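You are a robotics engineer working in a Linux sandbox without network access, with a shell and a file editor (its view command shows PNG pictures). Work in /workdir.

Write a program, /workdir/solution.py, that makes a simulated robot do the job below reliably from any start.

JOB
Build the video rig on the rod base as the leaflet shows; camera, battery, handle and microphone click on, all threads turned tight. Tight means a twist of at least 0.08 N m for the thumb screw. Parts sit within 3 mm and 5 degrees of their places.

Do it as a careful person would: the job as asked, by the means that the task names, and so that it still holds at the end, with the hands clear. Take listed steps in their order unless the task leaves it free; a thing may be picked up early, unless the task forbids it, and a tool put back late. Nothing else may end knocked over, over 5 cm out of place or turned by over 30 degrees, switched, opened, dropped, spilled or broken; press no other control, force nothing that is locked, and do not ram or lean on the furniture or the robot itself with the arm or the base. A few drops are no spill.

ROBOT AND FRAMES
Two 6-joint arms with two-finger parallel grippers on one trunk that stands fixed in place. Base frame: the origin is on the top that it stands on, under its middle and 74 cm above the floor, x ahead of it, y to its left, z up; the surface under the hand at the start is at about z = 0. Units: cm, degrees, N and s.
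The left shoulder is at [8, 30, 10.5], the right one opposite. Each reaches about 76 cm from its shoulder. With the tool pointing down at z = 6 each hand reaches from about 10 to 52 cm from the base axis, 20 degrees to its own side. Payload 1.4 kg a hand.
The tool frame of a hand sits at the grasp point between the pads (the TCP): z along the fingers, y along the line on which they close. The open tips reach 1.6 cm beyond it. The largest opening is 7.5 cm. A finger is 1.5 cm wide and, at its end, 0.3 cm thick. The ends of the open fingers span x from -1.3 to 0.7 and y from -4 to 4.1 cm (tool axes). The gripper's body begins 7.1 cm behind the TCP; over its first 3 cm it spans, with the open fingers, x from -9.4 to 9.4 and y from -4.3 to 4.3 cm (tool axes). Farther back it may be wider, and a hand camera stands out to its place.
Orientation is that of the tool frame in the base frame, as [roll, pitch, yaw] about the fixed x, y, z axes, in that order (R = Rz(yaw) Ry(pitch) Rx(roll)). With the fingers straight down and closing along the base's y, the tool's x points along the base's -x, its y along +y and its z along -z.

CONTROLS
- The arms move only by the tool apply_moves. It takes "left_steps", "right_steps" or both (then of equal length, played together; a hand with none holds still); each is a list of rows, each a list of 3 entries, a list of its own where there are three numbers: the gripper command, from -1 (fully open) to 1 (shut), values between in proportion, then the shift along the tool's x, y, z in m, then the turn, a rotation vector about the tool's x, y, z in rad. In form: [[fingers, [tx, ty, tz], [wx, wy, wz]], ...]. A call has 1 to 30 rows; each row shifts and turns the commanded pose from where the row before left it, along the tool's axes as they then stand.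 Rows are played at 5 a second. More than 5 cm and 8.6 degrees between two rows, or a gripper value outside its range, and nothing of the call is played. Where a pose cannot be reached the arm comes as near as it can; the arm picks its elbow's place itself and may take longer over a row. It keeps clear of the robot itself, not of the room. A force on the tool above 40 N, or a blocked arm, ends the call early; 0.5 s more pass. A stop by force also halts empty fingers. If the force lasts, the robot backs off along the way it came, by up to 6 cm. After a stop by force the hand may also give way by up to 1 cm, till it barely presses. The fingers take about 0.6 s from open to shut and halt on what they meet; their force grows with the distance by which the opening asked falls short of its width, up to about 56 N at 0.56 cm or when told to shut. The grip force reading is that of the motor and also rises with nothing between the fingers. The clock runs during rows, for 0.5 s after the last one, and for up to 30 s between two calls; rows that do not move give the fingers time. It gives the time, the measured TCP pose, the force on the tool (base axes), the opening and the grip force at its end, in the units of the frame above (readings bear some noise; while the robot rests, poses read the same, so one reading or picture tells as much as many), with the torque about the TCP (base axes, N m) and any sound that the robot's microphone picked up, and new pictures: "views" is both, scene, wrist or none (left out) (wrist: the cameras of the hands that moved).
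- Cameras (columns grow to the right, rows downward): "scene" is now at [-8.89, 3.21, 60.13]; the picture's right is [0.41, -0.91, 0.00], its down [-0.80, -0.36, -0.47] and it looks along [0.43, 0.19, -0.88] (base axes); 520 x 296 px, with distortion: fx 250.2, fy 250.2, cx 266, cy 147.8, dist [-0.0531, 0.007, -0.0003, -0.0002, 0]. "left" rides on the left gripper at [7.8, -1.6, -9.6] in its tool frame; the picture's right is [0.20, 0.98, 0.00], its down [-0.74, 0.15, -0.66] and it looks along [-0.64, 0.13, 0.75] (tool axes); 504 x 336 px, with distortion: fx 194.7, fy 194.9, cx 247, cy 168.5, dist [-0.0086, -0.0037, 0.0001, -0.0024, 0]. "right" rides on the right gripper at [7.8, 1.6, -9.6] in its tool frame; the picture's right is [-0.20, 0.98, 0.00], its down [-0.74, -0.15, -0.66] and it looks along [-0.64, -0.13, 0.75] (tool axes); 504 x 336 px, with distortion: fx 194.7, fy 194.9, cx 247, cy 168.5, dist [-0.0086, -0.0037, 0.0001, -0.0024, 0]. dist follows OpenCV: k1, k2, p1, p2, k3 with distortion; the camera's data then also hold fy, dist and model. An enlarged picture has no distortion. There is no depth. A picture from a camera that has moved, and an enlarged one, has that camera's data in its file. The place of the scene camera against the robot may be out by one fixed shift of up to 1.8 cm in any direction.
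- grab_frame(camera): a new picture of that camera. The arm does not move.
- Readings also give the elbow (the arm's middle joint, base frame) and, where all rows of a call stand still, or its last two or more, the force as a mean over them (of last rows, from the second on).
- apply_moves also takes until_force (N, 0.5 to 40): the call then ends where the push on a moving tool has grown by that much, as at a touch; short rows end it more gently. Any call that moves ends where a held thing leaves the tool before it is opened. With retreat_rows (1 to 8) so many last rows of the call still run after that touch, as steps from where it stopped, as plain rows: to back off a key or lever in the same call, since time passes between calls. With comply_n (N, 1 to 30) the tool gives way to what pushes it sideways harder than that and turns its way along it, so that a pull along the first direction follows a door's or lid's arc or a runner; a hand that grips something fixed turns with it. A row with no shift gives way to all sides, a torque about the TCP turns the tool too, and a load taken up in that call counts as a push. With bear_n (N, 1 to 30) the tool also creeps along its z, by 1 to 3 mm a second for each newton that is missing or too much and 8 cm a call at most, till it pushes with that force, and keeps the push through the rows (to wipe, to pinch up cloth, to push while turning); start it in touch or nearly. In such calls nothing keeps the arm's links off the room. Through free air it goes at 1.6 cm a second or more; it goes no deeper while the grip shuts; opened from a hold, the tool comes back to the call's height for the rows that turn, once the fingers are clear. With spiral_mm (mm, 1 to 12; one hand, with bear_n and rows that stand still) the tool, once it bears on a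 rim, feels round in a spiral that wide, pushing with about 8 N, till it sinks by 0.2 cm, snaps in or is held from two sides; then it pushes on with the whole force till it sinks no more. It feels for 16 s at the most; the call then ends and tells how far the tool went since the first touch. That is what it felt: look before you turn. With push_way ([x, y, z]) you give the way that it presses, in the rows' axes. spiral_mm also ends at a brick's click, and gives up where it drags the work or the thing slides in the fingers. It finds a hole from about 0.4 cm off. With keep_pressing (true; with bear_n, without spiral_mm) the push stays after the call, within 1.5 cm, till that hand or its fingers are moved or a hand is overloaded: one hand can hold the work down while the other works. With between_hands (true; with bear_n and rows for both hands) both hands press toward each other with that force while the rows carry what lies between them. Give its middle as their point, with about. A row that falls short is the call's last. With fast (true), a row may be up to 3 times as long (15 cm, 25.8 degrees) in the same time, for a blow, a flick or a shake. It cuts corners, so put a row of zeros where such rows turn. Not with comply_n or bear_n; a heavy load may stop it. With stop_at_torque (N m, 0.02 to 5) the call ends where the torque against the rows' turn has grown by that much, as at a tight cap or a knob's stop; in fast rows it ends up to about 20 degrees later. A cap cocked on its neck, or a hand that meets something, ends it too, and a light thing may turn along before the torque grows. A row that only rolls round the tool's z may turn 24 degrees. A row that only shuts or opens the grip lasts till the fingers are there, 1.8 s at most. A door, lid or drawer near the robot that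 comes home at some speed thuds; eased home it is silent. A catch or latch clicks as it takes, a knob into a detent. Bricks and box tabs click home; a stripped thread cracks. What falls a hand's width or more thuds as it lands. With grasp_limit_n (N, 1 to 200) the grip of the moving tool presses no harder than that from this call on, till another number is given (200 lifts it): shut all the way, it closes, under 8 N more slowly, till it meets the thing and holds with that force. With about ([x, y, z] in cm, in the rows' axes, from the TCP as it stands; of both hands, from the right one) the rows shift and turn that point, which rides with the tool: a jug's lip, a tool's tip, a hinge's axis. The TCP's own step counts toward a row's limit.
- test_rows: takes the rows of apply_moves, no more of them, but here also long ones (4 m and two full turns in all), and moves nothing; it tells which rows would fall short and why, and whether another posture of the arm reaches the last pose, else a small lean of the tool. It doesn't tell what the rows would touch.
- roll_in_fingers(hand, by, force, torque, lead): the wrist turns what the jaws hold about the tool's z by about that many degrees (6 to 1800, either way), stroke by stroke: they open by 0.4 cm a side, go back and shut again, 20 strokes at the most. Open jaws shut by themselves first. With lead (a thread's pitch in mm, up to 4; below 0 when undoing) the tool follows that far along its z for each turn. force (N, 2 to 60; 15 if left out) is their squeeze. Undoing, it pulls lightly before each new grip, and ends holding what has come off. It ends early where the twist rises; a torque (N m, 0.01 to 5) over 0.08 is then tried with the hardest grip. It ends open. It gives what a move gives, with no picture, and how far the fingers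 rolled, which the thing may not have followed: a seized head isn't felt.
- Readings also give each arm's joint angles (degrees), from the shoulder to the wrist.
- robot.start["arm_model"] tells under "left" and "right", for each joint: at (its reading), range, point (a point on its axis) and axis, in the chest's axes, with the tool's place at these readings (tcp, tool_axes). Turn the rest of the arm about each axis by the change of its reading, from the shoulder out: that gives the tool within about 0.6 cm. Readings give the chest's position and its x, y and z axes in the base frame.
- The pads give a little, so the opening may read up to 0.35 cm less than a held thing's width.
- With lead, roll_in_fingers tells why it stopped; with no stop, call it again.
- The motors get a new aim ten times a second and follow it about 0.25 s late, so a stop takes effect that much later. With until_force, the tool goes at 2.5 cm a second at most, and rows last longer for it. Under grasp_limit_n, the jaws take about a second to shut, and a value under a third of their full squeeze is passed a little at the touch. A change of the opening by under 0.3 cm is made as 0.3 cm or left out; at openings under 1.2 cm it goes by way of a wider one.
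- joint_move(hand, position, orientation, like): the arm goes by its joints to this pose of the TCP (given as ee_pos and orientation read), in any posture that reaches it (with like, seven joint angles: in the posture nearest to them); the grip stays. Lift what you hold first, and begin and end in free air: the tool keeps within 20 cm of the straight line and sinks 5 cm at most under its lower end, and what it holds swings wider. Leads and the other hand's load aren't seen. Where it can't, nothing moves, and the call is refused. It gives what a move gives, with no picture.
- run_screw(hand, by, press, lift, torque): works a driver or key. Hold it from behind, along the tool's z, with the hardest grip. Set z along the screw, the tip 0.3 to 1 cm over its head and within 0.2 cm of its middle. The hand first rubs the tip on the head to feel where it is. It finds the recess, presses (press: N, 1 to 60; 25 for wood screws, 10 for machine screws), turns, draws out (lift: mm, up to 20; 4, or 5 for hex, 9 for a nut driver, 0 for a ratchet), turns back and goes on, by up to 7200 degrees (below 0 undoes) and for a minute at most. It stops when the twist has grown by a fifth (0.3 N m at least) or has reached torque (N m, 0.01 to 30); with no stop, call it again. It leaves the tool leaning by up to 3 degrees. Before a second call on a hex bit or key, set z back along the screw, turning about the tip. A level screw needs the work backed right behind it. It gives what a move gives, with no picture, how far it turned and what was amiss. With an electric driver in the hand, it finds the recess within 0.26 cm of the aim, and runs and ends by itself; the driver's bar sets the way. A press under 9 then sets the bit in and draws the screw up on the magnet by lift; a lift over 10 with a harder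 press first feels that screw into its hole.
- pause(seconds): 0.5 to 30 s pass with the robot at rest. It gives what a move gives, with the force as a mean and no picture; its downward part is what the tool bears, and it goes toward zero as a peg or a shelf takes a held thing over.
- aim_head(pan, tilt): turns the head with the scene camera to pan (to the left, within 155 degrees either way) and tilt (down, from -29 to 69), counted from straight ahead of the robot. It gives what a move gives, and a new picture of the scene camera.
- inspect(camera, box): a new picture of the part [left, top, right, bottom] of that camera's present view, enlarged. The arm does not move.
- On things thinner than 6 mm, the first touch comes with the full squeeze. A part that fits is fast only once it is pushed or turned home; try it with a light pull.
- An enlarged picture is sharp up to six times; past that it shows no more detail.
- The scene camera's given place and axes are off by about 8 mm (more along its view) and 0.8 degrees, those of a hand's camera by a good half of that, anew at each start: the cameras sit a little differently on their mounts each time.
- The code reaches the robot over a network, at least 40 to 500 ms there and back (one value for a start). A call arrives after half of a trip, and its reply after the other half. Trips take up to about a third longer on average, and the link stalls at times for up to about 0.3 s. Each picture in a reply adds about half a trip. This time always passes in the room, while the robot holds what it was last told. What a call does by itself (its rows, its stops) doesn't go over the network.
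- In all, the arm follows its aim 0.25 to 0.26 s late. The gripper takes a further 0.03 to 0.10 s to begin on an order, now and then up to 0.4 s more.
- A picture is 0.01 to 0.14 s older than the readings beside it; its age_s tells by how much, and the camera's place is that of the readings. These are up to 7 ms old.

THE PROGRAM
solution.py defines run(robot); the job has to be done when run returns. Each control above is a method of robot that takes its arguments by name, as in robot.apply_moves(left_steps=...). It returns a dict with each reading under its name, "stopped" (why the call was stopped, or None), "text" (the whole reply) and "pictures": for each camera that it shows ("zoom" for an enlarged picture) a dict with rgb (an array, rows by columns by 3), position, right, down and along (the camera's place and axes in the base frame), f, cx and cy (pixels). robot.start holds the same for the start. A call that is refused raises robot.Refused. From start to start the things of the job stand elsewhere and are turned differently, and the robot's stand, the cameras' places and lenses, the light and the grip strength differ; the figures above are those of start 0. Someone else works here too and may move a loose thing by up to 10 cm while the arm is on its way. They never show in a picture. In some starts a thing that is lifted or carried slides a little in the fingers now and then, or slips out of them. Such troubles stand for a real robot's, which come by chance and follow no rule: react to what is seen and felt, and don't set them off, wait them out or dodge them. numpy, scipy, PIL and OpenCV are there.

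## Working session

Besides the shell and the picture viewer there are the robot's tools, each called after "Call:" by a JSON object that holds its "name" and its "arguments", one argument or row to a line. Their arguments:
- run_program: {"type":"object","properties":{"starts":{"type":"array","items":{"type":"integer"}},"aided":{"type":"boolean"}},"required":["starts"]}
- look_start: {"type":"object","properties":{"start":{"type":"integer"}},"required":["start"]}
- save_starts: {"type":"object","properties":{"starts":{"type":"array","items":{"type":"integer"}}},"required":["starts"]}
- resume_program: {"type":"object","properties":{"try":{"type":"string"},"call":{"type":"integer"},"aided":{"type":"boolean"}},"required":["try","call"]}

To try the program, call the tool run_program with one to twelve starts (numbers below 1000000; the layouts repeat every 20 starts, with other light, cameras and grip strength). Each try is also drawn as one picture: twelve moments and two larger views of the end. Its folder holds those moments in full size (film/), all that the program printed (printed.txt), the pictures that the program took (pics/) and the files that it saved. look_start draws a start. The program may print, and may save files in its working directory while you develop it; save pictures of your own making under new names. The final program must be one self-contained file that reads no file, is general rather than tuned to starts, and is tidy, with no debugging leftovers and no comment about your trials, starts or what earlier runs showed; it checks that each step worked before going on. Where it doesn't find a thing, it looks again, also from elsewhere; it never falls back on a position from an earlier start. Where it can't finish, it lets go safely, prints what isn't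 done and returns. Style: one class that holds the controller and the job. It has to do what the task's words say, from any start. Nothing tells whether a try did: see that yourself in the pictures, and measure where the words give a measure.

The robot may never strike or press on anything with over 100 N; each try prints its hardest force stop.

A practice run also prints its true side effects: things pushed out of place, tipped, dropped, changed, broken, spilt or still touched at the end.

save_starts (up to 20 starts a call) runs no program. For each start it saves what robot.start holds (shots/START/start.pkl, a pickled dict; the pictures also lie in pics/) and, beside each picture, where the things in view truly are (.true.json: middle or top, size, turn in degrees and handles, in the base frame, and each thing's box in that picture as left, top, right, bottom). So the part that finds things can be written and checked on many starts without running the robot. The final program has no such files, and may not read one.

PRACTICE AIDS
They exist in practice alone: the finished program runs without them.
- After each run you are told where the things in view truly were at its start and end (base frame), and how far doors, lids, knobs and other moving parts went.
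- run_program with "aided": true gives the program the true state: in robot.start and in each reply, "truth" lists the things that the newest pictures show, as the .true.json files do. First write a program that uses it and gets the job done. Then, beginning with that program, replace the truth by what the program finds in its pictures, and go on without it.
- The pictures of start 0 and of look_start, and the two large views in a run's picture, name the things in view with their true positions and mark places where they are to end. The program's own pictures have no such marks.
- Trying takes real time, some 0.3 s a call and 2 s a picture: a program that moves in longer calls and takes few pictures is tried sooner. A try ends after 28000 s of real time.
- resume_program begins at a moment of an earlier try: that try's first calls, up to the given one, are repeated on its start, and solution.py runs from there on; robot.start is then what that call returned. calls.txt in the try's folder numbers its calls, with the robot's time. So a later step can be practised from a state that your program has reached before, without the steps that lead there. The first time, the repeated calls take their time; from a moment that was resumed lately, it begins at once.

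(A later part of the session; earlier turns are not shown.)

```bash
cd /workdir; wc -l src/*.py; cat src/c_parts.py
```

```text
   498 src/a_geo.py
   181 src/b_arm.py
   293 src/c_parts.py
   472 src/d_belief.py
   220 src/e_move.py
   202 src/f_plan.py
   341 src/g_hands.py
   277 src/h_job.py
  2484 total


# ---------------------------------------------------------------- the rig

# The world's frame lies on the table under the middle of the rod base, with y toward the rig's front.
# Each part is modelled the way it stands on the finished rig.
BOARD = ((-10, 20.85), (-35.42, 48.42), (0, 0.8))
SCREW_BLOCKS = [(13, 1, 2.13), (13, 6.5, 2.13)]
MICROPHONE_BLOCK = (16, -10.5, 1.5)

# Where parts can stand in their holders.
SEATS = {"green": [frame((13, 15.2, 1.1))], "orange": [frame((13, 20.8, 1.1))],
         "screw": [frame((x, y, top + 0.34)) for x, y, top in SCREW_BLOCKS],
         "microphone": [frame(MICROPHONE_BLOCK, turn(2, yaw)) for yaw in (0, np.pi)],
         "rod": [frame((x, 38, 2.3)) for x in (3.6, 9.2)]}
SEAT_DEPTHS = {"green": 1.9, "orange": 1.9, "screw": 1.0, "microphone": 0.6}

# Each part and its kind, in the order in which they are told apart best.
PARTS = {"green filter": "green", "orange filter": "orange", "camera": "camera", "hood": "hood", "battery": "battery",
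         "handle": "handle", "lens support": "support", "microphone": "microphone", "rod 1": "rod", "rod 2": "rod",
         "thumb screw 1": "screw", "thumb screw 2": "screw"}
EITHER_WAY = turn(2, [0, np.pi])
SLIPS = [(0.4, 6), (1.2, 15), (2, 40)]
RESTING, OVERHANGING, SEATED = ((0.3, 0.3, 0.1), (6, 6, 7)), (0.4, 10), ((0.12, 0.12, 0.1), 1.0)


def floor_height(spots, rim=0.3):
    (near, far), (right, left), (_, top) = BOARD
    return top * ((np.abs(spots[..., 0] - (near + far) / 2) < (far - near) / 2 + rim)
                  & (np.abs(spots[..., 1] - (left + right) / 2) < (left - right) / 2 + rim))


def window(xs, y, zs):
    return corners(xs, y, zs)[[0, 1, 3, 2]]


def walls(floor):
    """The edges round the floor of a recess, each of which shows where its wall does."""
    return [(np.array([a + 0.5 * unit(b - a), b - 0.5 * unit(b - a)]), unit(floor.mean(0) - (a + b) / 2))
            for a, b in zip(floor, np.roll(floor, -1, 0))]


def base_solids():
    rings = []
    for half, ys in ((1.75, (-1.25, 5.25)), (1.85, (-7.65, -4.55))):
        rings += [(rectangle(both(half), ys, 4.8), Z)] + walls(rectangle(both(half), ys, 4.25))
    for x in (-3, 3):
        rings += [(circle((x, 7.4, 4.8), 0.26, 2, 12), Z), (circle((x, 9, 3), 0.78, 1), Y)]
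    return [box(both(4.6), both(9), (0.8, 4.8), "dark", 0, rings), box(both(5.8), (-8.5, 8), (0.8, 1.15), "dark", 0.15)]


def holder_solids():
    x, y, top = MICROPHONE_BLOCK
    solids = [box((8.8, 17.2), (13, 23), (0.8, 2.93), "dark", 0.1),
              box(both(1.6, x), both(2, y), (0.8, top), "dark", 0.08, [(rectangle(both(0.85, x), both(0.9, y), top), Z)])]
    solids += [box(both(1.2, x), both(1.2, y), (0.8, top), "dark", 0.08, [(circle((x, y, top), 0.34, 2, 12), Z)])
               for x, y, top in SCREW_BLOCKS]
    return solids + [box((2.77, 10), both(0.39, y), (0.8, 1.9), "dark", 0.15) for y in (33, 43)]


def bench_shapes(fixtures):
    """The board with what is fixed on it, to be seen, and the fixtures alone, to be kept clear of."""
    return shape(fixtures + [box(*BOARD, "board")]), shape(fixtures, 5)


def leaflet_shape():
    """The card with the lines between its panels, from the middle of its lower edge."""
    lines = [corners(0, y, (1, 26.8)) for y in (-10, 0, 10)] + [corners(0, both(20), z) for z in (9.4, 18.1)]
    return shape([box((0, 0.05), both(21), (0, 29.7), "white", 0, [(line, -X) for line in lines])])


def keep_out_shape(leaflet=None):
    """The room behind the leaflet, or wherever it may stand, and around the leads."""
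    card = (corners(23.5, (-28, 40), 0.7) + [[[0, 0, 0]], [[15, 0, 26]]] if leaflet is None
            else carry(leaflet, corners(0, both(21.3), (0, 30)))).reshape(-1, 3)
    return shape([solid(np.vstack([card, card * [1, 1, 0]]), "white"), box((-8, 30), (-50, -38.5), (0, 1.2), "white"),
                  box((-8, 30), (52.5, 61), (0, 1.2), "white")], 5)


def pinches(middle, closing, width, cost=0.0, depths=(0.9, 0.1)):
    """Grasps across a width from all round: the tool's poses in the part's frame, widths and costs."""
    first = unit(np.cross(closing, Y if abs(closing[1]) < 0.9 else X))
    out = []
    for angle, flip, depth in itertools.product(np.radians(np.arange(0, 360, 7.5)), (1, -1), depths):
        ahead = np.cos(angle) * first + np.sin(angle) * np.cross(closing, first)
        axes = np.c_[np.cross(flip * closing, ahead), flip * closing, ahead]
        out.append((frame(np.array(middle) - depth * ahead, axes), width, cost + 0.5 * depth + 4 * max(0, depth - 1)))
    return out


def round_pinches(middle, width, cost=0.0, depths=(0.9,)):
    """Grasps across a barrel that lies along y, coming at it from the side."""
    every = [grasp for angle in np.radians(np.arange(0, 180, 15))
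             for grasp in pinches(middle, turn(1, angle) @ X, width, cost, depths)]
    return [grasp for grasp in every if np.isclose(abs(grasp[0][1, 2]), np.sin(np.radians([0, 15, 30, 45]))).any()]


def kind_of_part(solids, key, rests, falls, grasps, spins=np.eye(3)[None], unsteady=0.0, clearance=1.1, axis=None,
                 faintest=0.5, weight=0.0, hollow=None, firm=False):
    """A kind of part: its shape, the solid to look for, the ways it lies, its grasps and its symmetry.

    A firm part is one that the pads always square up between them.
    """
    model = shape(solids)
    matter = model if hollow is None else shape(hollow, 5)
    poses, widths, costs = (np.array(column) for column in zip(*grasps))

    def clear(which, tests):
        for aside, back, wider in tests:
            middles, radii = hand_balls("left", widths[which] + wider)
            points = carry(poses[which] @ frame((aside, 0, -back)), middles)
            room = gaps(matter, points.reshape(-1, 3), np.tile(radii, len(points)), 0.1)
            which = which[room.reshape(len(points), -1).min(1) > 0]
        return which
    free = clear(np.arange(len(poses)), [(0, back, 0.3) for back in (0, 1, 2.5)])
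    costs = costs + 3 * ~np.isin(np.arange(len(poses)), clear(free, [(aside, -0.05, 0.18) for aside in (0.1, -0.1)]))
    return SimpleNamespace(model=model, key=key, rests=rests, falls=falls, grasps=poses[free], widths=widths[free],
                           costs=costs[free], unsteady=unsteady, opening=lambda width: np.minimum(width + clearance, WIDEST),
                           spins=frame(axes=spins), axis=axis, faintest=faintest, weight=weight, firm=firm,
                           hull=np.vstack([thinned(model.skin, 50).at, model.points[ConvexHull(model.points).vertices][::2]]))


def without_spin(kind, cov):
    """Covariance of a part's pose without the turn that changes nothing."""
    kept = np.ones(6) if kind.axis is None else 1 - np.eye(6)[3 + kind.axis]
    return cov * np.outer(kept, kept)


def looseness(kind, pose, shift, degrees):
    return without_spin(kind, about_middle(kind.model, pose, shift, degrees))


def rod_kind():
    solids = [drum(1, [(-7, 0.63), (-6.88, 0.75), (6.88, 0.75), (7, 0.63)], "steel")]
    grasps = [grasp for y, cost in ((0, 0.3), (1.5, 0), (-1.5, 0), (3, 0.5), (-3, 0.5))
              for grasp in pinches((0, y, 0), X, 1.5, cost, (1.0, 1.2))]
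    spins = np.vstack([turn(1, angle) @ EITHER_WAY for angle in np.radians((0, 15, -15, 30, -30))])
    grasps = [grasp for grasp in grasps if grasp[0][2, 2] < -0.5]
    return kind_of_part(solids, 0, [-Z], [], grasps, spins, axis=1, faintest=0.35, firm=True)


def screw_kind():
    solids = [drum(2, [(0.23, 0.9), (0.29, 0.96), (1.34, 0.96), (1.4, 0.9)], "red"),
              drum(2, [(-0.34, 0.48), (0.23, 0.48)], "red"), drum(2, [(-1.3, 0.23), (-0.34, 0.23)], "steel")]
    grasps = pinches((0, 0, 0.85), Y, 1.9, 0, (1.0, 1.25))
    grasps += [grasp for grasp in pinches((0, 0, -1.12), Y, 0.46, 0.5, (1.1, 1.25)) if abs(grasp[0][2, 2]) < 0.4]
    grasps += [grasp for grasp in pinches((0, 0, 0.05), Z, 2.7, 2.5, (1.2,)) if grasp[0][0, 2] > 0.999]
    return kind_of_part(solids, 0, [X], [unit(X - 0.42 * Z), Z], grasps, turn(2, np.radians(np.arange(0, 360, 15))), axis=2)


def support_kind():
    rings = [(circle((x, 0.9 * y, 1.3), 0.79, 1), y * Y) for x in (-3, 3) for y in (-1, 1)]
    solids = [box(both(4.3), both(0.9), (0, 2.6), "red", 0.12, rings), box(both(1.38), both(0.59), (2.4, 4), "black", 0.15)]
    grasps = pinches((0, 0, 1.7), Y, 1.8, 0, (0.7, 1.1)) + pinches((0, 0, 3.3), X, 2.76, 2, (1.0,))
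    grasps += [grasp for x in (-3.2, 3.2) for grasp in pinches((x, 0, 1.3), Z, 2.6, 3, (1.1,))]
    return kind_of_part(solids, 0, [-Z], [Y, X], grasps, EITHER_WAY, firm=True)


def hood_kind():
    bores = [(circle((x, 0, 1.3), 0.8, 1), -Y) for x in (-3, 3)]
    slots = [(rectangle(both(3.62), both(0.39, y), 9.85), Z) for y in (0.87, 2.67)]
    flare = np.vstack([corners(both(4.08), 3.53, (2.63, 9.7)), corners(both(5.34), 6.34, (2.24, 10.41))])
    solids = [box(both(4.3), (0, 4.2), (0, 2.6), "dark", 0.05, bores),
              box(both(4.08), (0, 3.53), (2.6, 9.85), "black", 0, slots + [(window(both(2.85), 0, (3.6, 9.07)), -Y)]),
              solid(flare, "black")]
    hollow = [solids[0], box(both(4.08), (0, 3.53), (2.6, 3.6), "black"), box(both(4.08), (0, 3.53), (9.07, 9.85), "black")]
    hollow += [box(xs, (0, 3.53), (3.6, 9.07), "black") for xs in ((-4.08, -2.85), (2.85, 4.08))]
    hollow += [solid(np.vstack([flare[wall], flare[wall] + 0.2 * inward]), "black")
               for wall, inward in (([0, 1, 4, 5], X), ([2, 3, 6, 7], -X), ([0, 2, 4, 6], Z), ([1, 3, 5, 7], -Z))]
    grasps = []
    for middle, closing, width, cost, way in (
            ((0, 3.17, 9.9), Y, 6.34, 0, -Z), ((3.9, 3.17, 6.3), Y, 6.34, 2, -X), ((-3.9, 3.17, 6.3), Y, 6.34, 2, X),
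            ((0, 2.1, 0.9), Y, 4.2, 3, Z), ((0, 0.9, 9.46), Z, 0.78, 3, Y), ((0, 0.9, 1.8), Z, 3.6, 3, Y),
            ((3.47, 0.9, 6.3), X, 1.23, 3, Y), ((-3.47, 0.9, 6.3), X, 1.23, 3, Y), ((0, 5.4, 10.07), unit(Z - 0.25 * Y), 0.25, 3, -Y),
            ((4.81, 5.4, 6.3), unit(X - 0.45 * Y), 0.25, 3, -Y), ((-4.81, 5.4, 6.3), unit(X + 0.45 * Y), 0.25, 3, -Y)):
        grasps += [grasp for grasp in pinches(middle, closing, width, cost, (0.1 if width > 6 else 0.6,)) if grasp[0][:3, 2] @ way > 0.6]
    falls = [-Y, Y, unit(X - 0.16 * Y), unit(-X - 0.16 * Y), unit(Z - 0.09 * Y)]
    return kind_of_part(solids, 1, [-Z], falls, grasps, hollow=hollow, weight=0.6)


def filter_kind(colour):
    rings = [(window(both(2.93), 0.3 * y, (0.68, 6.32)), y * Y) for y in (-1, 1)] + walls(window(both(2.93), 0, (0.68, 6.32)))
    plate = np.vstack([corners(both(3.5), both(0.3), (0.2, 7.03)), corners(both(3.3), both(0.1), 0)])
    solids = [box(both(1.6), both(0.3), (6.8, 9.4), colour, 0.03), solid(plate, colour, 0, rings)]
    grasps = pinches((0, 0, 8.5), Y, 0.6, 0, (0.6,)) + pinches((0, 0, 8.5), X, 3.2, 1, (0.6,))
    grasps = [grasp for grasp in grasps if grasp[0][2, 2] < 0.1]
    return kind_of_part(solids, 0, [Y], [], grasps, EITHER_WAY, clearance=0.7, firm=True)


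def camera_kind():
    vents = [(window(2.8, both(0.115, y), (4.8, 6)), X) for y in np.arange(-2.935, -0.9, 0.5)]
    solids = [box(both(2.8), both(3.6), (0, 6.6), "white", 0.5, vents)]
    solids += [drum(1, [(a, 2.4), (b, 2.4)], colour, (0, 0, 3.35))
               for a, b, colour in ((3.6, 9.98, "black"), (9.98, 10.57, "orange"), (10.57, 11.3, "black"))]
    solids += [foot(1.72, (-2.02, 4.4), 0, "dark"), box(both(2.08), (-3.61, -3.5), (2, 5.77), "dark"),
               box(both(1.58), both(2.2), (6.6, 7.18), "dark", 0.08, [(rectangle(both(0.96), both(1.68), 7.18), Z)])]
    grasps = [grasp for y, cost in ((4.9, 1.5), (6, 2.2), (7.3, 3.5), (8.6, 6)) for grasp in round_pinches((0, y, 3.35), 4.8, cost)]
    return kind_of_part(solids, 1, [-X, -Z], [X], grasps + pinches((0, 2.2, 4.2), X, 5.6, 0, (0.1,)), weight=4.4)


def battery_kind():
    solids = [box(both(2.6), both(2), (0, 7), "blue", 0.4), foot(1.8, both(1.52), 0, "dark", 0.6, 0.25)]
    grasps = [grasp for z, cost in ((3.5, 0), (5.3, 0.3)) for closing, width in ((X, 5.2), (Y, 4))
              for grasp in pinches((0, 0, z), closing, width, cost)]
    return kind_of_part(solids, 0, [X, Y, -Z], [Z], grasps, EITHER_WAY, weight=2.8)


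def handle_kind():
    solids = [box(both(1.19), both(4.8), (2.8, 4.8), "brown", 0.6), box(both(1.3), both(2), (0, 0.41), "dark", 0.08),
              box(both(0.76), both(0.91), (0.3, 2.9), "dark", 0.15), foot(0.9, both(1.6), 0, "dark", 0.6, 0.25),
              box(both(1.18), both(1.28), (4.75, 5.4), "dark", 0.08, [(rectangle(both(0.85), both(0.87), 5.4), Z)])]
    grasps = pinches((0, 0, 3.8), X, 2.38)
    for y in (-3, 3):
        grasps += pinches((0, y, 3.8), Z, 2, 1.5, (0.9, 0.4)) + pinches((0, y, 3.8), X, 2.38, 1, (0.6,))
    return kind_of_part(solids, 0, [X, -Z], [Z], grasps, EITHER_WAY, 2.0, weight=0.6)


def microphone_kind():
    axis = (0, 0, 2.47)
    solids = [drum(1, [(-5.26, 0.98), (0.09, 0.98)], "black", axis),
              drum(1, [(0.09, 0.98), (0.43, 1.35), (3.47, 1.35), (3.97, 0.84)], "foam", axis),
              box(both(0.6), both(1.1), (0.39, 1.48), "red", 0.15), box(both(1.02), both(1.11), (0, 0.36), "dark", 0.08),
              foot(0.81, both(0.87), 0, "dark", 0.6, 0.23)]
    grasps = [grasp for y, width, cost in ((-1.2, 1.96, 0), (-2.1, 1.96, 0.3), (-3.1, 1.96, 0.7), (-4.1, 1.96, 1.5), (2.2, 2.7, 2))
              for grasp in round_pinches((0, y, 2.47), width, cost, (0.9, 1.2))]
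    return kind_of_part(solids, 1, [X, -X], [-Z, Z, unit(X - 0.6 * Z), unit(-X - 0.6 * Z)], grasps)


# The leaflet's steps in order: the part's kind, what carries it, its place on that, and the way it comes in from.
STEPS = {
    "far rod": ("rod", "base", (3, 10.5, 3), 5.5 * Y),
    "near rod": ("rod", "base", (-3, 10.5, 3), 5.5 * Y),
    "far thumb screw": ("screw", "base", (3, 7.4, 5.2), 0.9 * Z),
    "near thumb screw": ("screw", "base", (-3, 7.4, 5.2), 0.9 * Z),
    "lens support": ("support", "base", (0, 11.4, 1.7), 7.0 * Y),
    "camera": ("camera", "base", (0, 0.8, 4.8), 0.6 * Z),
    "hood": ("hood", "base", (0, 13.7, 1.7), 3.8 * Y),
    "green filter": ("green", "hood", (0, 0.87, 2.85), 7.0 * Z),
    "orange filter": ("orange", "hood", (0, 2.67, 2.85), 7.0 * Z),
    "battery": ("battery", "base", (0, -6.1, 4.8), 0.6 * Z),
    "handle": ("handle", "camera", (0, 0, 7.18), 0.6 * Z),
    "microphone": ("microphone", "handle", (0, 0, 5.4), 0.6 * Z),
}

# The hood must sit closer than the rest, as its play on the rods adds to the filters' error.
WIDEST_GAPS = {"hood": 0.19, "green": 0.4, "orange": 0.4}

# Where the fingertips press a part that clicks on, and how far apart they stand for that.
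PRESS_POINTS = {"camera": ((0, 0.8, 7.18), 0.0), "battery": ((0, 0, 7), 0.0), "handle": ((0, 0, 5.4), 0.0),
                "microphone": ((0, -0.55, 3.35), 0.9)}


def kinds_of_parts():
    return {"rod": rod_kind(), "screw": screw_kind(), "support": support_kind(), "camera": camera_kind(),
            "hood": hood_kind(), "green": filter_kind("green"), "orange": filter_kind("orange"),
            "battery": battery_kind(), "handle": handle_kind(), "microphone": microphone_kind()}


APPROACH, REGRASP, HANDOVER = 4.0, 4.0, 0.5


def make_place(offset, out=Z, depth=0.0, origin=np.eye(4), **more):
    """Where a part may be put on a carrier: the way out, how deep it sits, and how steeply the tool must point down."""
    plain = dict(final=False, cost=0.0, steepness=0.5, lean=0, carrier="bench", step=None, aside=np.zeros(3))
    return SimpleNamespace(pose=origin @ offset, offset=offset, out=out, depth=depth,
                           way=(depth + 1.5) * origin[:3, :3] @ out, **{**plain, **more})


def place_costs(place):
    return np.where(place.room > 0.02, place.reach + 0.2 / place.room.clip(0.02, 0.5) - 0.4, np.inf)


def room_between(giver, grasps, widths, openings):
    """The room between two hands on one part while either of them opens and backs away."""
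    hands, least = (giver, other_hand(giver)), np.inf
    for mover, share, back in ((0, 0, 0), (0, 1, 0), (1, 1, 0), (0, 0.5, 0), (1, 0.5, 0), (0, 1, 1.5), (1, 1, 1.5)):
        moving = np.eye(2)[mover]
        (first, radii), (second, _) = map(hand_balls, hands, widths + share * moving * (openings - widths))
        between = cdist(carry(grasps[0], first - back * moving[0] * Z), carry(grasps[1], second - back * moving[1] * Z))
        least = min(least, (between - 1.1 * (radii + radii[:, None])).min())
        if least < 0.2:
            break
    return least


def room_between_arms(hands, postures):
    """The least room between each arm and the other arm with its hand, over some postures of both."""
    arms, wholes = [], []
    for hand, joints in zip(hands, postures):
        (links, link_radii, tools), (middles, radii) = arm_balls(hand, joints), hand_balls(hand, WIDEST)
        arms.append((links.reshape(-1, 3), np.tile(link_radii, len(joints))))
        wholes.append((np.concatenate([links, carry(tools, middles)], 1).reshape(-1, 3), np.tile(np.r_[link_radii, radii], len(joints))))
    return min((cdist(arm[0], whole[0]) - arm[1][:, None] - whole[1]).min() for arm, whole in zip(arms, wholes[::-1]))
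```

```bash
cd /workdir; cat src/g_hands.py
```

```text
    # ------------------------------------------------------------ taking and leaving

    def regard(self, name, *cameras, carrier=None, least=0.6):
        """Look closely at a part and at what is around it; tells whether the part was seen."""
        views = [self.take(camera, self.outline_of(name, 2.0), 6.0 if camera == "scene" else 3.0) for camera in cameras]
        self.observe_bench(views)
        for other in {carrier, self.parents[name]} & set(PARTS) & set(self.parts):
            self.doubt(other, 0.02, 0.1)
            self.follow(views, other, SLIPS[:1])
        carried = self.parents[name] in HANDS and name not in self.entered
        return self.follow(views, name, SLIPS if carried else SLIPS[:2], least)

    def review(self, name, hand, carrier=None):
        """Look at a part and its place with a hand's camera and the head's; tells whether the part was seen."""
        self.observe_bench([self.take(hand)])
        return self.regard(name, hand, "scene", carrier=carrier)

    def confirm(self, name):
        """Look at a part with the free hands' cameras, from several sides if need be; tells whether it was seen.

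        A loose part that does not show as expected is looked for afresh around there.
        """
        middle, used = self.middle(name), []
        for hand in sorted(2 * HANDS, key=lambda hand: SIDE[hand] * (self.values["stand"][1, 3] - middle[1])):
            if self.held(hand) or not self.peer(hand, middle, 23, used):
                continue
            if self.regard(name, hand, "scene", least=0.7) and self.regard(name, hand, least=0.75):
                return True
            if name not in self.entered and self.shows(hand, name) > 0.6:
                self.refuted[name] = carry(self.pose(name), self.model(name).solids[self.parts[name].key].middle[None])[0]
                self.forget(name)
                self.search([self.take(hand)], [name])
                return name in self.parts and self.regard(name, hand, "scene")
        self.park(*HANDS)
        return self.regard(name, "scene", least=0.75)

    def seize(self, name, move):
        """Close a hand on a part."""
        hand, kind = move.hand, self.parts[name]

        def tool(back):
            return self.pose(name) @ move.grasp @ frame(-back * Z)
        self.set_fingers(hand, kind.opening(move.width))
        self.travel(hand, self.joints_for(hand, tool(APPROACH), 16))
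        for back in (2.0, 0.0):
            self.doubt(name, 0.1, 0.5)
            before = tool(0)
            if not self.regard(name, hand, *{self.parents[name]} & set(HANDS)) or max(np.divide(apart(before, tool(0)), (1.5, 20))) > 1:
                raise RuntimeError(f"the {name} is not where it was")
            self.slide(hand, self.within_reach(hand, tool(back), 8), 0.6, 16)
        self.settle(hand, self.within_reach(hand, tool(0), 8), 0.1)
        self.set_fingers(hand, 0, grasp_limit_n=200)
        if self.opening(hand) < EMPTY or abs(self.opening(hand) + 0.1 - move.width) > 0.3 + 0.05 * move.width:
            self.set_fingers(hand, kind.opening(move.width))
            raise RuntimeError(f"the fingers did not close on the {name}")
        self.attach(name, hand)
        offset = to_twist(self.values[name] @ move.grasp) * [1, 0, 1, 0, 1, 0]
        play = (0.02, 0.15) if kind.firm else (0.1, 2)
        self.add(name, hand, from_twist(offset) @ inverse(move.grasp), looseness(kind, np.eye(4), *play))
        self.doubt(name, 0.1, 2)

    def pick(self, name, move):
        """Take a part from where it lies or from the other hand."""
        giver = self.parents[name]
        self.seize(name, move)
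        if giver in HANDS:
            self.relax(*HANDS)
            self.set_fingers(giver, self.parts[name].opening(self.opening(giver) + 0.1))
            self.withdraw(giver)
        else:
            self.relax(move.hand)
            self.slide(move.hand, shifted(self.pose(move.hand), 3.5 * Z), 0.6, 16)
        self.doubt(name, 0.1, 1.5)
        self.regard(name, move.hand, giver if giver in HANDS else "scene")

    def withdraw(self, hand):
        self.slide(hand, self.pose(hand) @ frame(-APPROACH * Z), 0.8, 16)

    def hand_over(self, name, move):
        """Hold a part out and take it with the other hand."""
        giver = self.parents[name]
        self.travel(giver, self.meeting(name, giver, inverse(self.values[name]), move.grasp))
        self.doubt(name, 0.15, 2.5)
        self.regard(name, giver, "scene")
        self.pick(name, move)

    def short_of(self, place, gap):
        """The pose of a part that is so many cm short of a place."""
        return self.pose(place.carrier) @ shifted(place.offset, gap * place.out)

    def gap(self, name, place):
        """How many cm a part is short of a place."""
        return (self.middle(name, self.relation(name, place.carrier)[0]) - self.middle(name, place.offset)) @ place.out

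    def tool_at(self, name, place, gap):
        """The tool's pose that sets a held part straight before its place, which is near by."""
        if apart(self.pose(name), self.short_of(place, gap))[1] > 12:
            raise RuntimeError(f"the {name} has turned in the fingers")
        return shifted(self.short_of(place, gap), place.aside) @ inverse(self.values[name])

    def front(self, name, place):
        """The points of a part that go first into a place."""
        points = self.model(name).points
        ahead = points @ (place.out @ place.offset[:3, :3])
        return points[ahead < ahead.min() + 0.3]

    def line_up(self, name, place, gap, tolerance):
        """Bring the front of a held part right before its opening."""
        self.settle(self.parents[name], self.tool_at(name, place, place.depth + gap), tolerance,
                    carry(self.values[name], self.front(name, place)), place.out)

    def advance(self, name, place, gap, step):
        """Ease a held part toward its place, and give the gap that is left."""
        hand = self.parents[name]
        self.shake(hand, self.line(hand, self.tool_at(name, place, gap), step), 1.4, 5)
        return self.gap(name, place)

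    def has_slid(self, name, hold):
        return max(np.divide(apart(hold, inverse(self.values[name])), (0.6, 6))) > 1

    def present(self, name, place):
        """Carry a part to just before its place; tells whether it still lies in the fingers as planned."""
        hand, hold = self.parents[name], inverse(self.values[name])
        self.travel(hand, self.joints_for(hand, self.short_of(place, place.depth + 1.5) @ hold))
        self.doubt(name, 0.15, 2.5)
        self.review(name, hand, place.carrier)
        if self.has_slid(name, hold):
            return False
        self.line_up(name, place, 0.7, 1.0)
        if not self.review(name, hand, place.carrier) and place.depth:
            raise RuntimeError(f"the {name} is not to be seen in the fingers")
        return True

    def look_across(self, name, place):
        """Have the other hand's camera look at a part and its opening from the side."""
        hand = self.parents[name]
        point = carry(self.pose(name), self.front(name, place)).mean(0)
        if self.peer(other_hand(hand), point, 23, [], unit(point - self.pose(hand + " camera")[:3, 3])):
            self.observe_bench([self.take(other_hand(hand))])
            self.regard(name, other_hand(hand), hand, "scene", carrier=place.carrier)
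            self.park(other_hand(hand))

    def enter(self, name, place):
        """Ease the front of a held part into its opening; where it catches, look again and try beside that.

        Tells whether it is in, or else has to be taken anew.
        """
        hand, hold, first = self.parents[name], inverse(self.values[name]), unit(np.cross(place.out, X))
        stages = [(0.65, min(0.3, place.depth / 4))] + [(1.3, 0.75)] * int(place.depth > 2)
        for attempt, radius in enumerate(3 * [0] + 3 * [0.13] + 3 * [0.2]):
            angle = np.radians(120 * attempt + 60 * (attempt // 6))
            place.aside = radius * (np.cos(angle) * first + np.sin(angle) * np.cross(place.out, first))
            self.line_up(name, place, 0.35, 0.06)
            if all(self.advance(name, place, place.depth - push, 0.2) < place.depth - need for push, need in stages):
                return True
            self.relax(hand)
            self.doubt(name, 0.05, 1.5)
            self.review(name, hand, place.carrier)
            self.retreat(name, place)
            if self.has_slid(name, hold):
                return False
            if attempt in (1, 4):
                self.doubt(name, 0.1, 1.0)
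                self.look_across(name, place)
        raise RuntimeError(f"the {name} did not go in")

    def retreat(self, name, place):
        """Draw a held part straight out of its opening."""
        hand, left = self.parents[name], place.depth + 0.6 - self.gap(name, place)
        if left > 0:
            self.shake(hand, self.line(hand, shifted(self.pose(hand), left * unit(place.way)), 0.4), 1.4, 5)
        self.entered.pop(name, None)

    def put(self, name, move):
        """Set a held part down at a place, or fit it there; tells whether it got so far."""
        self.relabel(name, move.turn)
        move.grasp = move.turn @ move.grasp
        move.to.aside = np.zeros(3)
        if not self.present(name, move.to) or move.to.depth and not self.enter(name, move.to):
            return False
        if move.to.step:
            self.entered[name] = move
        self.finish(name, move.to)
        self.leave(name, move)
        return True

    def finish(self, name, place, allowance=-0.04):
        """Take a part that has entered its place the rest of the way."""
        kind = PARTS[name] if place.step else None
        if kind == "screw":
            return self.screw_in(name, place)
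        if place.depth > 2 and not self.deepen(name, place):
            return
        if kind in ("support", "hood"):
            aim = allowance
            for _ in range(5):
                self.advance(name, place, aim, 0.4)
                self.doubt(name, 0.03, 0.3)
                self.regard(name, self.parents[name], "scene")
                if abs(self.gap(name, place) - allowance) < 0.07:
                    break
                aim = np.clip(aim - self.gap(name, place) + allowance, allowance - 1, allowance + 1)
        else:
            self.advance(name, place, -0.8 if kind == "rod" else -0.3 if place.depth else -0.45, 0.5)

    def deepen(self, name, place):
        """Feed a part in bit by bit; where it sticks, ease off and see how it lies.

        Tells whether it is all but home, or else had better be let go and taken again.
        """
        hand, stalls = self.parents[name], 0
        if PARTS[name] in ("rod", "green", "orange"):
            self.set_fingers(hand, 0, grasp_limit_n=6)
        for _ in range(12):
            aim = max(self.gap(name, place) - 1.3, 0)
            stalls = stalls + 1 if self.advance(name, place, aim, 0.4) > aim + 0.6 else 0
            if stalls:
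                self.relax(hand)
                self.doubt(name, 0.1, 2.0)
                self.review(name, hand, place.carrier)
                if stalls > 1 and PARTS[name] == "rod" and self.gap(name, place) < place.depth - 1.2:
                    return False
                self.advance(name, place, min(self.gap(name, place) + 0.5, place.depth - 0.6), 0.3)
            elif aim < 0.4:
                return True
        raise RuntimeError(f"the {name} sticks")

    def release(self, name, place):
        """Take it that a part now rests at a place, where it may have sunk in."""
        gap = min(self.gap(name, place), 0.2 if place.out[2] else np.inf)
        pose = shifted(place.offset, gap * place.out)
        play = (0.04 + 0.2 * place.out, 0.7) if place.depth > 2 else (0.15, 2.5)
        self.add(name, place.carrier, pose, looseness(self.parts[name], pose, *play))

    def leave(self, name, move):
        """Let go of a part at its place and see where it has come to rest."""
        hand = move.hand
        if self.held(hand):
            self.release(name, move.to)
            self.relax(hand)
            self.set_fingers(hand, 0, grasp_limit_n=3)
            self.set_fingers(hand, self.parts[name].opening(move.width))
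        self.withdraw(hand)
        if not self.review(name, hand):
            raise RuntimeError(f"the {name} did not stay where it was put")
        if not move.to.depth:
            self.ground(name)

    # ------------------------------------------------------------ fastening

    def screw_in(self, name, place):
        """Run a thumb screw down stroke by stroke, then have its twist measured."""
        hand, kind = self.parents[name], self.parts[name]
        turns = frame(axes=turn(2, np.radians(np.arange(0, 360, 7.5))) @ turn(1, np.pi))
        for stroke in range(30):
            seat = self.short_of(place, 0)[:3, 3]
            middle = seat * [1, 1, 0] + (self.pose(name)[2, 3] + 1.85) * Z
            postures = self.joints_for(hand, shifted(turns, middle))
            order = np.argsort(postures[:, 5])
            free = (leeway(postures[order]) > 3) & (self.room(hand, postures[order], 3.0, [name]) > 0.3)
            now = np.abs(postures[order, 5] - self.joints(hand)[5]).argmin()
            free[now] = True
            order = order[free & (np.cumsum(~free) == np.cumsum(~free)[now])][:30]
            self.drive(hand, postures[order][postures[order, 5] <= self.joints(hand)[5] + 0.07][::-1])
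            self.set_fingers(hand, 0, grasp_limit_n=20)
            path = self.joints_for(hand, shifted(turns[order], middle - np.outer(np.linspace(0.1, 0.25, len(order)), Z)))
            rows = self.rows(hand, path, np.sign(np.gradient(path, axis=0)) * FRICTION_LAG)
            resisted = self.play({hand: rows}, stop_at_torque=0.1) or self.lag(hand)[5] > np.radians(1)
            if stroke == 0:
                self.add(name, "base", shifted(place.offset, (middle - seat - 1.85) * Z), looseness(kind, np.eye(4), 0.05, 2))
            self.set_fingers(hand, 3.0)
            self.doubt(name, 0.1, 2.5)
            if not self.regard(name, hand):
                raise RuntimeError(f"the {name} is not in its hole")
            if self.gap(name, place) < (0.15 if resisted else 0) and self.tighten(hand, postures[order]):
                return self.tight.add(name)
        raise RuntimeError(f"the {name} did not come tight")

    def tighten(self, hand, postures):
        """Tells whether the twist rose well above what counts as tight."""
        now = np.abs(postures[:, 5] - self.joints(hand)[5]).argmin()
        self.drive(hand, postures[np.linspace(now, len(postures) // 3, abs(now - len(postures) // 3) + 1).astype(int)])
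        self.settle(hand, self.values["stand"] @ skeleton(hand, postures[len(postures) // 3])[2] @ self.values[hand], 0.1)
        reply = self.note(self.robot.roll_in_fingers(hand=hand, by=120, force=15, torque=0.14, lead=0.8))
        self.aims[hand] = self.motors[hand]
        self.set_fingers(hand, 3.0, grasp_limit_n=200)
        return "rose to the torque" in (reply["stopped"] or "")

    def pressing_pose(self, name, spot, opening, tried):
        """The hand and the tool's pose that press on a spot with the least bending of the arm."""
        yaw, lean, side = np.radians(corners(np.arange(-180, 180, 15), np.arange(-45, 46, 5), np.arange(-45, 46, 5))).T
        axes = turn(2, yaw) @ turn(1, np.pi - lean) @ turn(0, side)
        if opening:
            axes = axes[np.abs(axes[:, :, 1] @ self.pose(name)[:3, 0]) > 0.995]
        tools, offers = frame(spot - axes @ FINGERTIP, axes), []
        for hand in HANDS:
            joints, above = self.joints_for(hand, tools), self.joints_for(hand, shifted(tools, 2.5 * Z))
            lags = lags_for(hand, joints, 30)
            costs = np.degrees(np.abs(lags).max(1)) + 40 * (1 + axes[:, 2, 2])
            costs += 2 * np.linalg.norm(above - self.joints(hand), axis=1) + 30 * tried.count(hand)
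            order = np.argsort(costs)
            order = order[np.min([leeway(at[order]) for at in (joints, above, joints + lags)], 0) > 0.5][:150]
            if len(order):
                clear = ((self.room(hand, joints[order], opening, [name], None, 1.0, True) > 0.6)
                         & (self.room(hand, self.joints_for(hand, shifted(tools[order], 0.4 * Z)), opening, (), None, 1.0, True) > 0.1))
                offers += [(costs[index], hand, tools[index]) for index in order[clear][:1]]
        if not offers:
            raise RuntimeError(f"no way to press on the {name}")
        return min(offers, key=lambda offer: offer[0])[1:]

    def clicked(self, name):
        """Whether as many snaps have been heard as there are parts that click on, up to this one."""
        return self.snaps > list(PRESS_POINTS).index(name)

    def click(self, name, tried):
        """Press a part straight down with the fingertips, harder and harder, till it is heard to snap."""
        point, opening = PRESS_POINTS[name]
        hand, tool = self.pressing_pose(name, carry(self.pose(name), np.array([point]))[0], opening, tried)
        tried.append(hand)
        held_at = inverse(self.pose(name)) @ tool
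        self.travel(hand, self.joints_for(hand, shifted(tool, 2.5 * Z)))
        self.set_fingers(hand, opening, grasp_limit_n=200)
        self.review(name, hand)
        tool = self.pose(name) @ held_at
        self.settle(hand, shifted(tool, 0.6 * Z), 0.1, FINGERTIP[None], Z)
        self.shake(hand, self.line(hand, shifted(tool, -0.8 * Z), 0.3), 1.4, 5)
        posture, touch, force = self.joints(hand), self.pose(hand), 4
        while not self.clicked(name) and force < 34 and np.linalg.norm((self.pose(hand) - touch)[:2, 3]) < 1.0:
            self.push(hand, posture, np.r_[np.linspace(force, force + 5, 4), 2 * [force + 5]])
            force += 5
        self.push(hand, posture, np.linspace(force, 0, 8))
        self.slide(hand, shifted(self.pose(hand), 2.5 * Z), 0.6, 16)
        self.doubt(name, 0.15, 1.0)
        if not self.review(name, hand) and not self.clicked(name):
            raise RuntimeError(f"the {name} did not stay on its seat")

    def push(self, hand, posture, forces):
        lags = np.outer(forces, lags_for(hand, posture, 1))
        lags *= np.minimum(1, np.where(lags > 0, UPPER - posture, posture - LOWER).clip(0.01) / np.abs(lags).clip(1e-6)).min(1)[:, None]
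        self.play({hand: self.rows(hand, np.array(len(forces) * [posture]), lags)})
```

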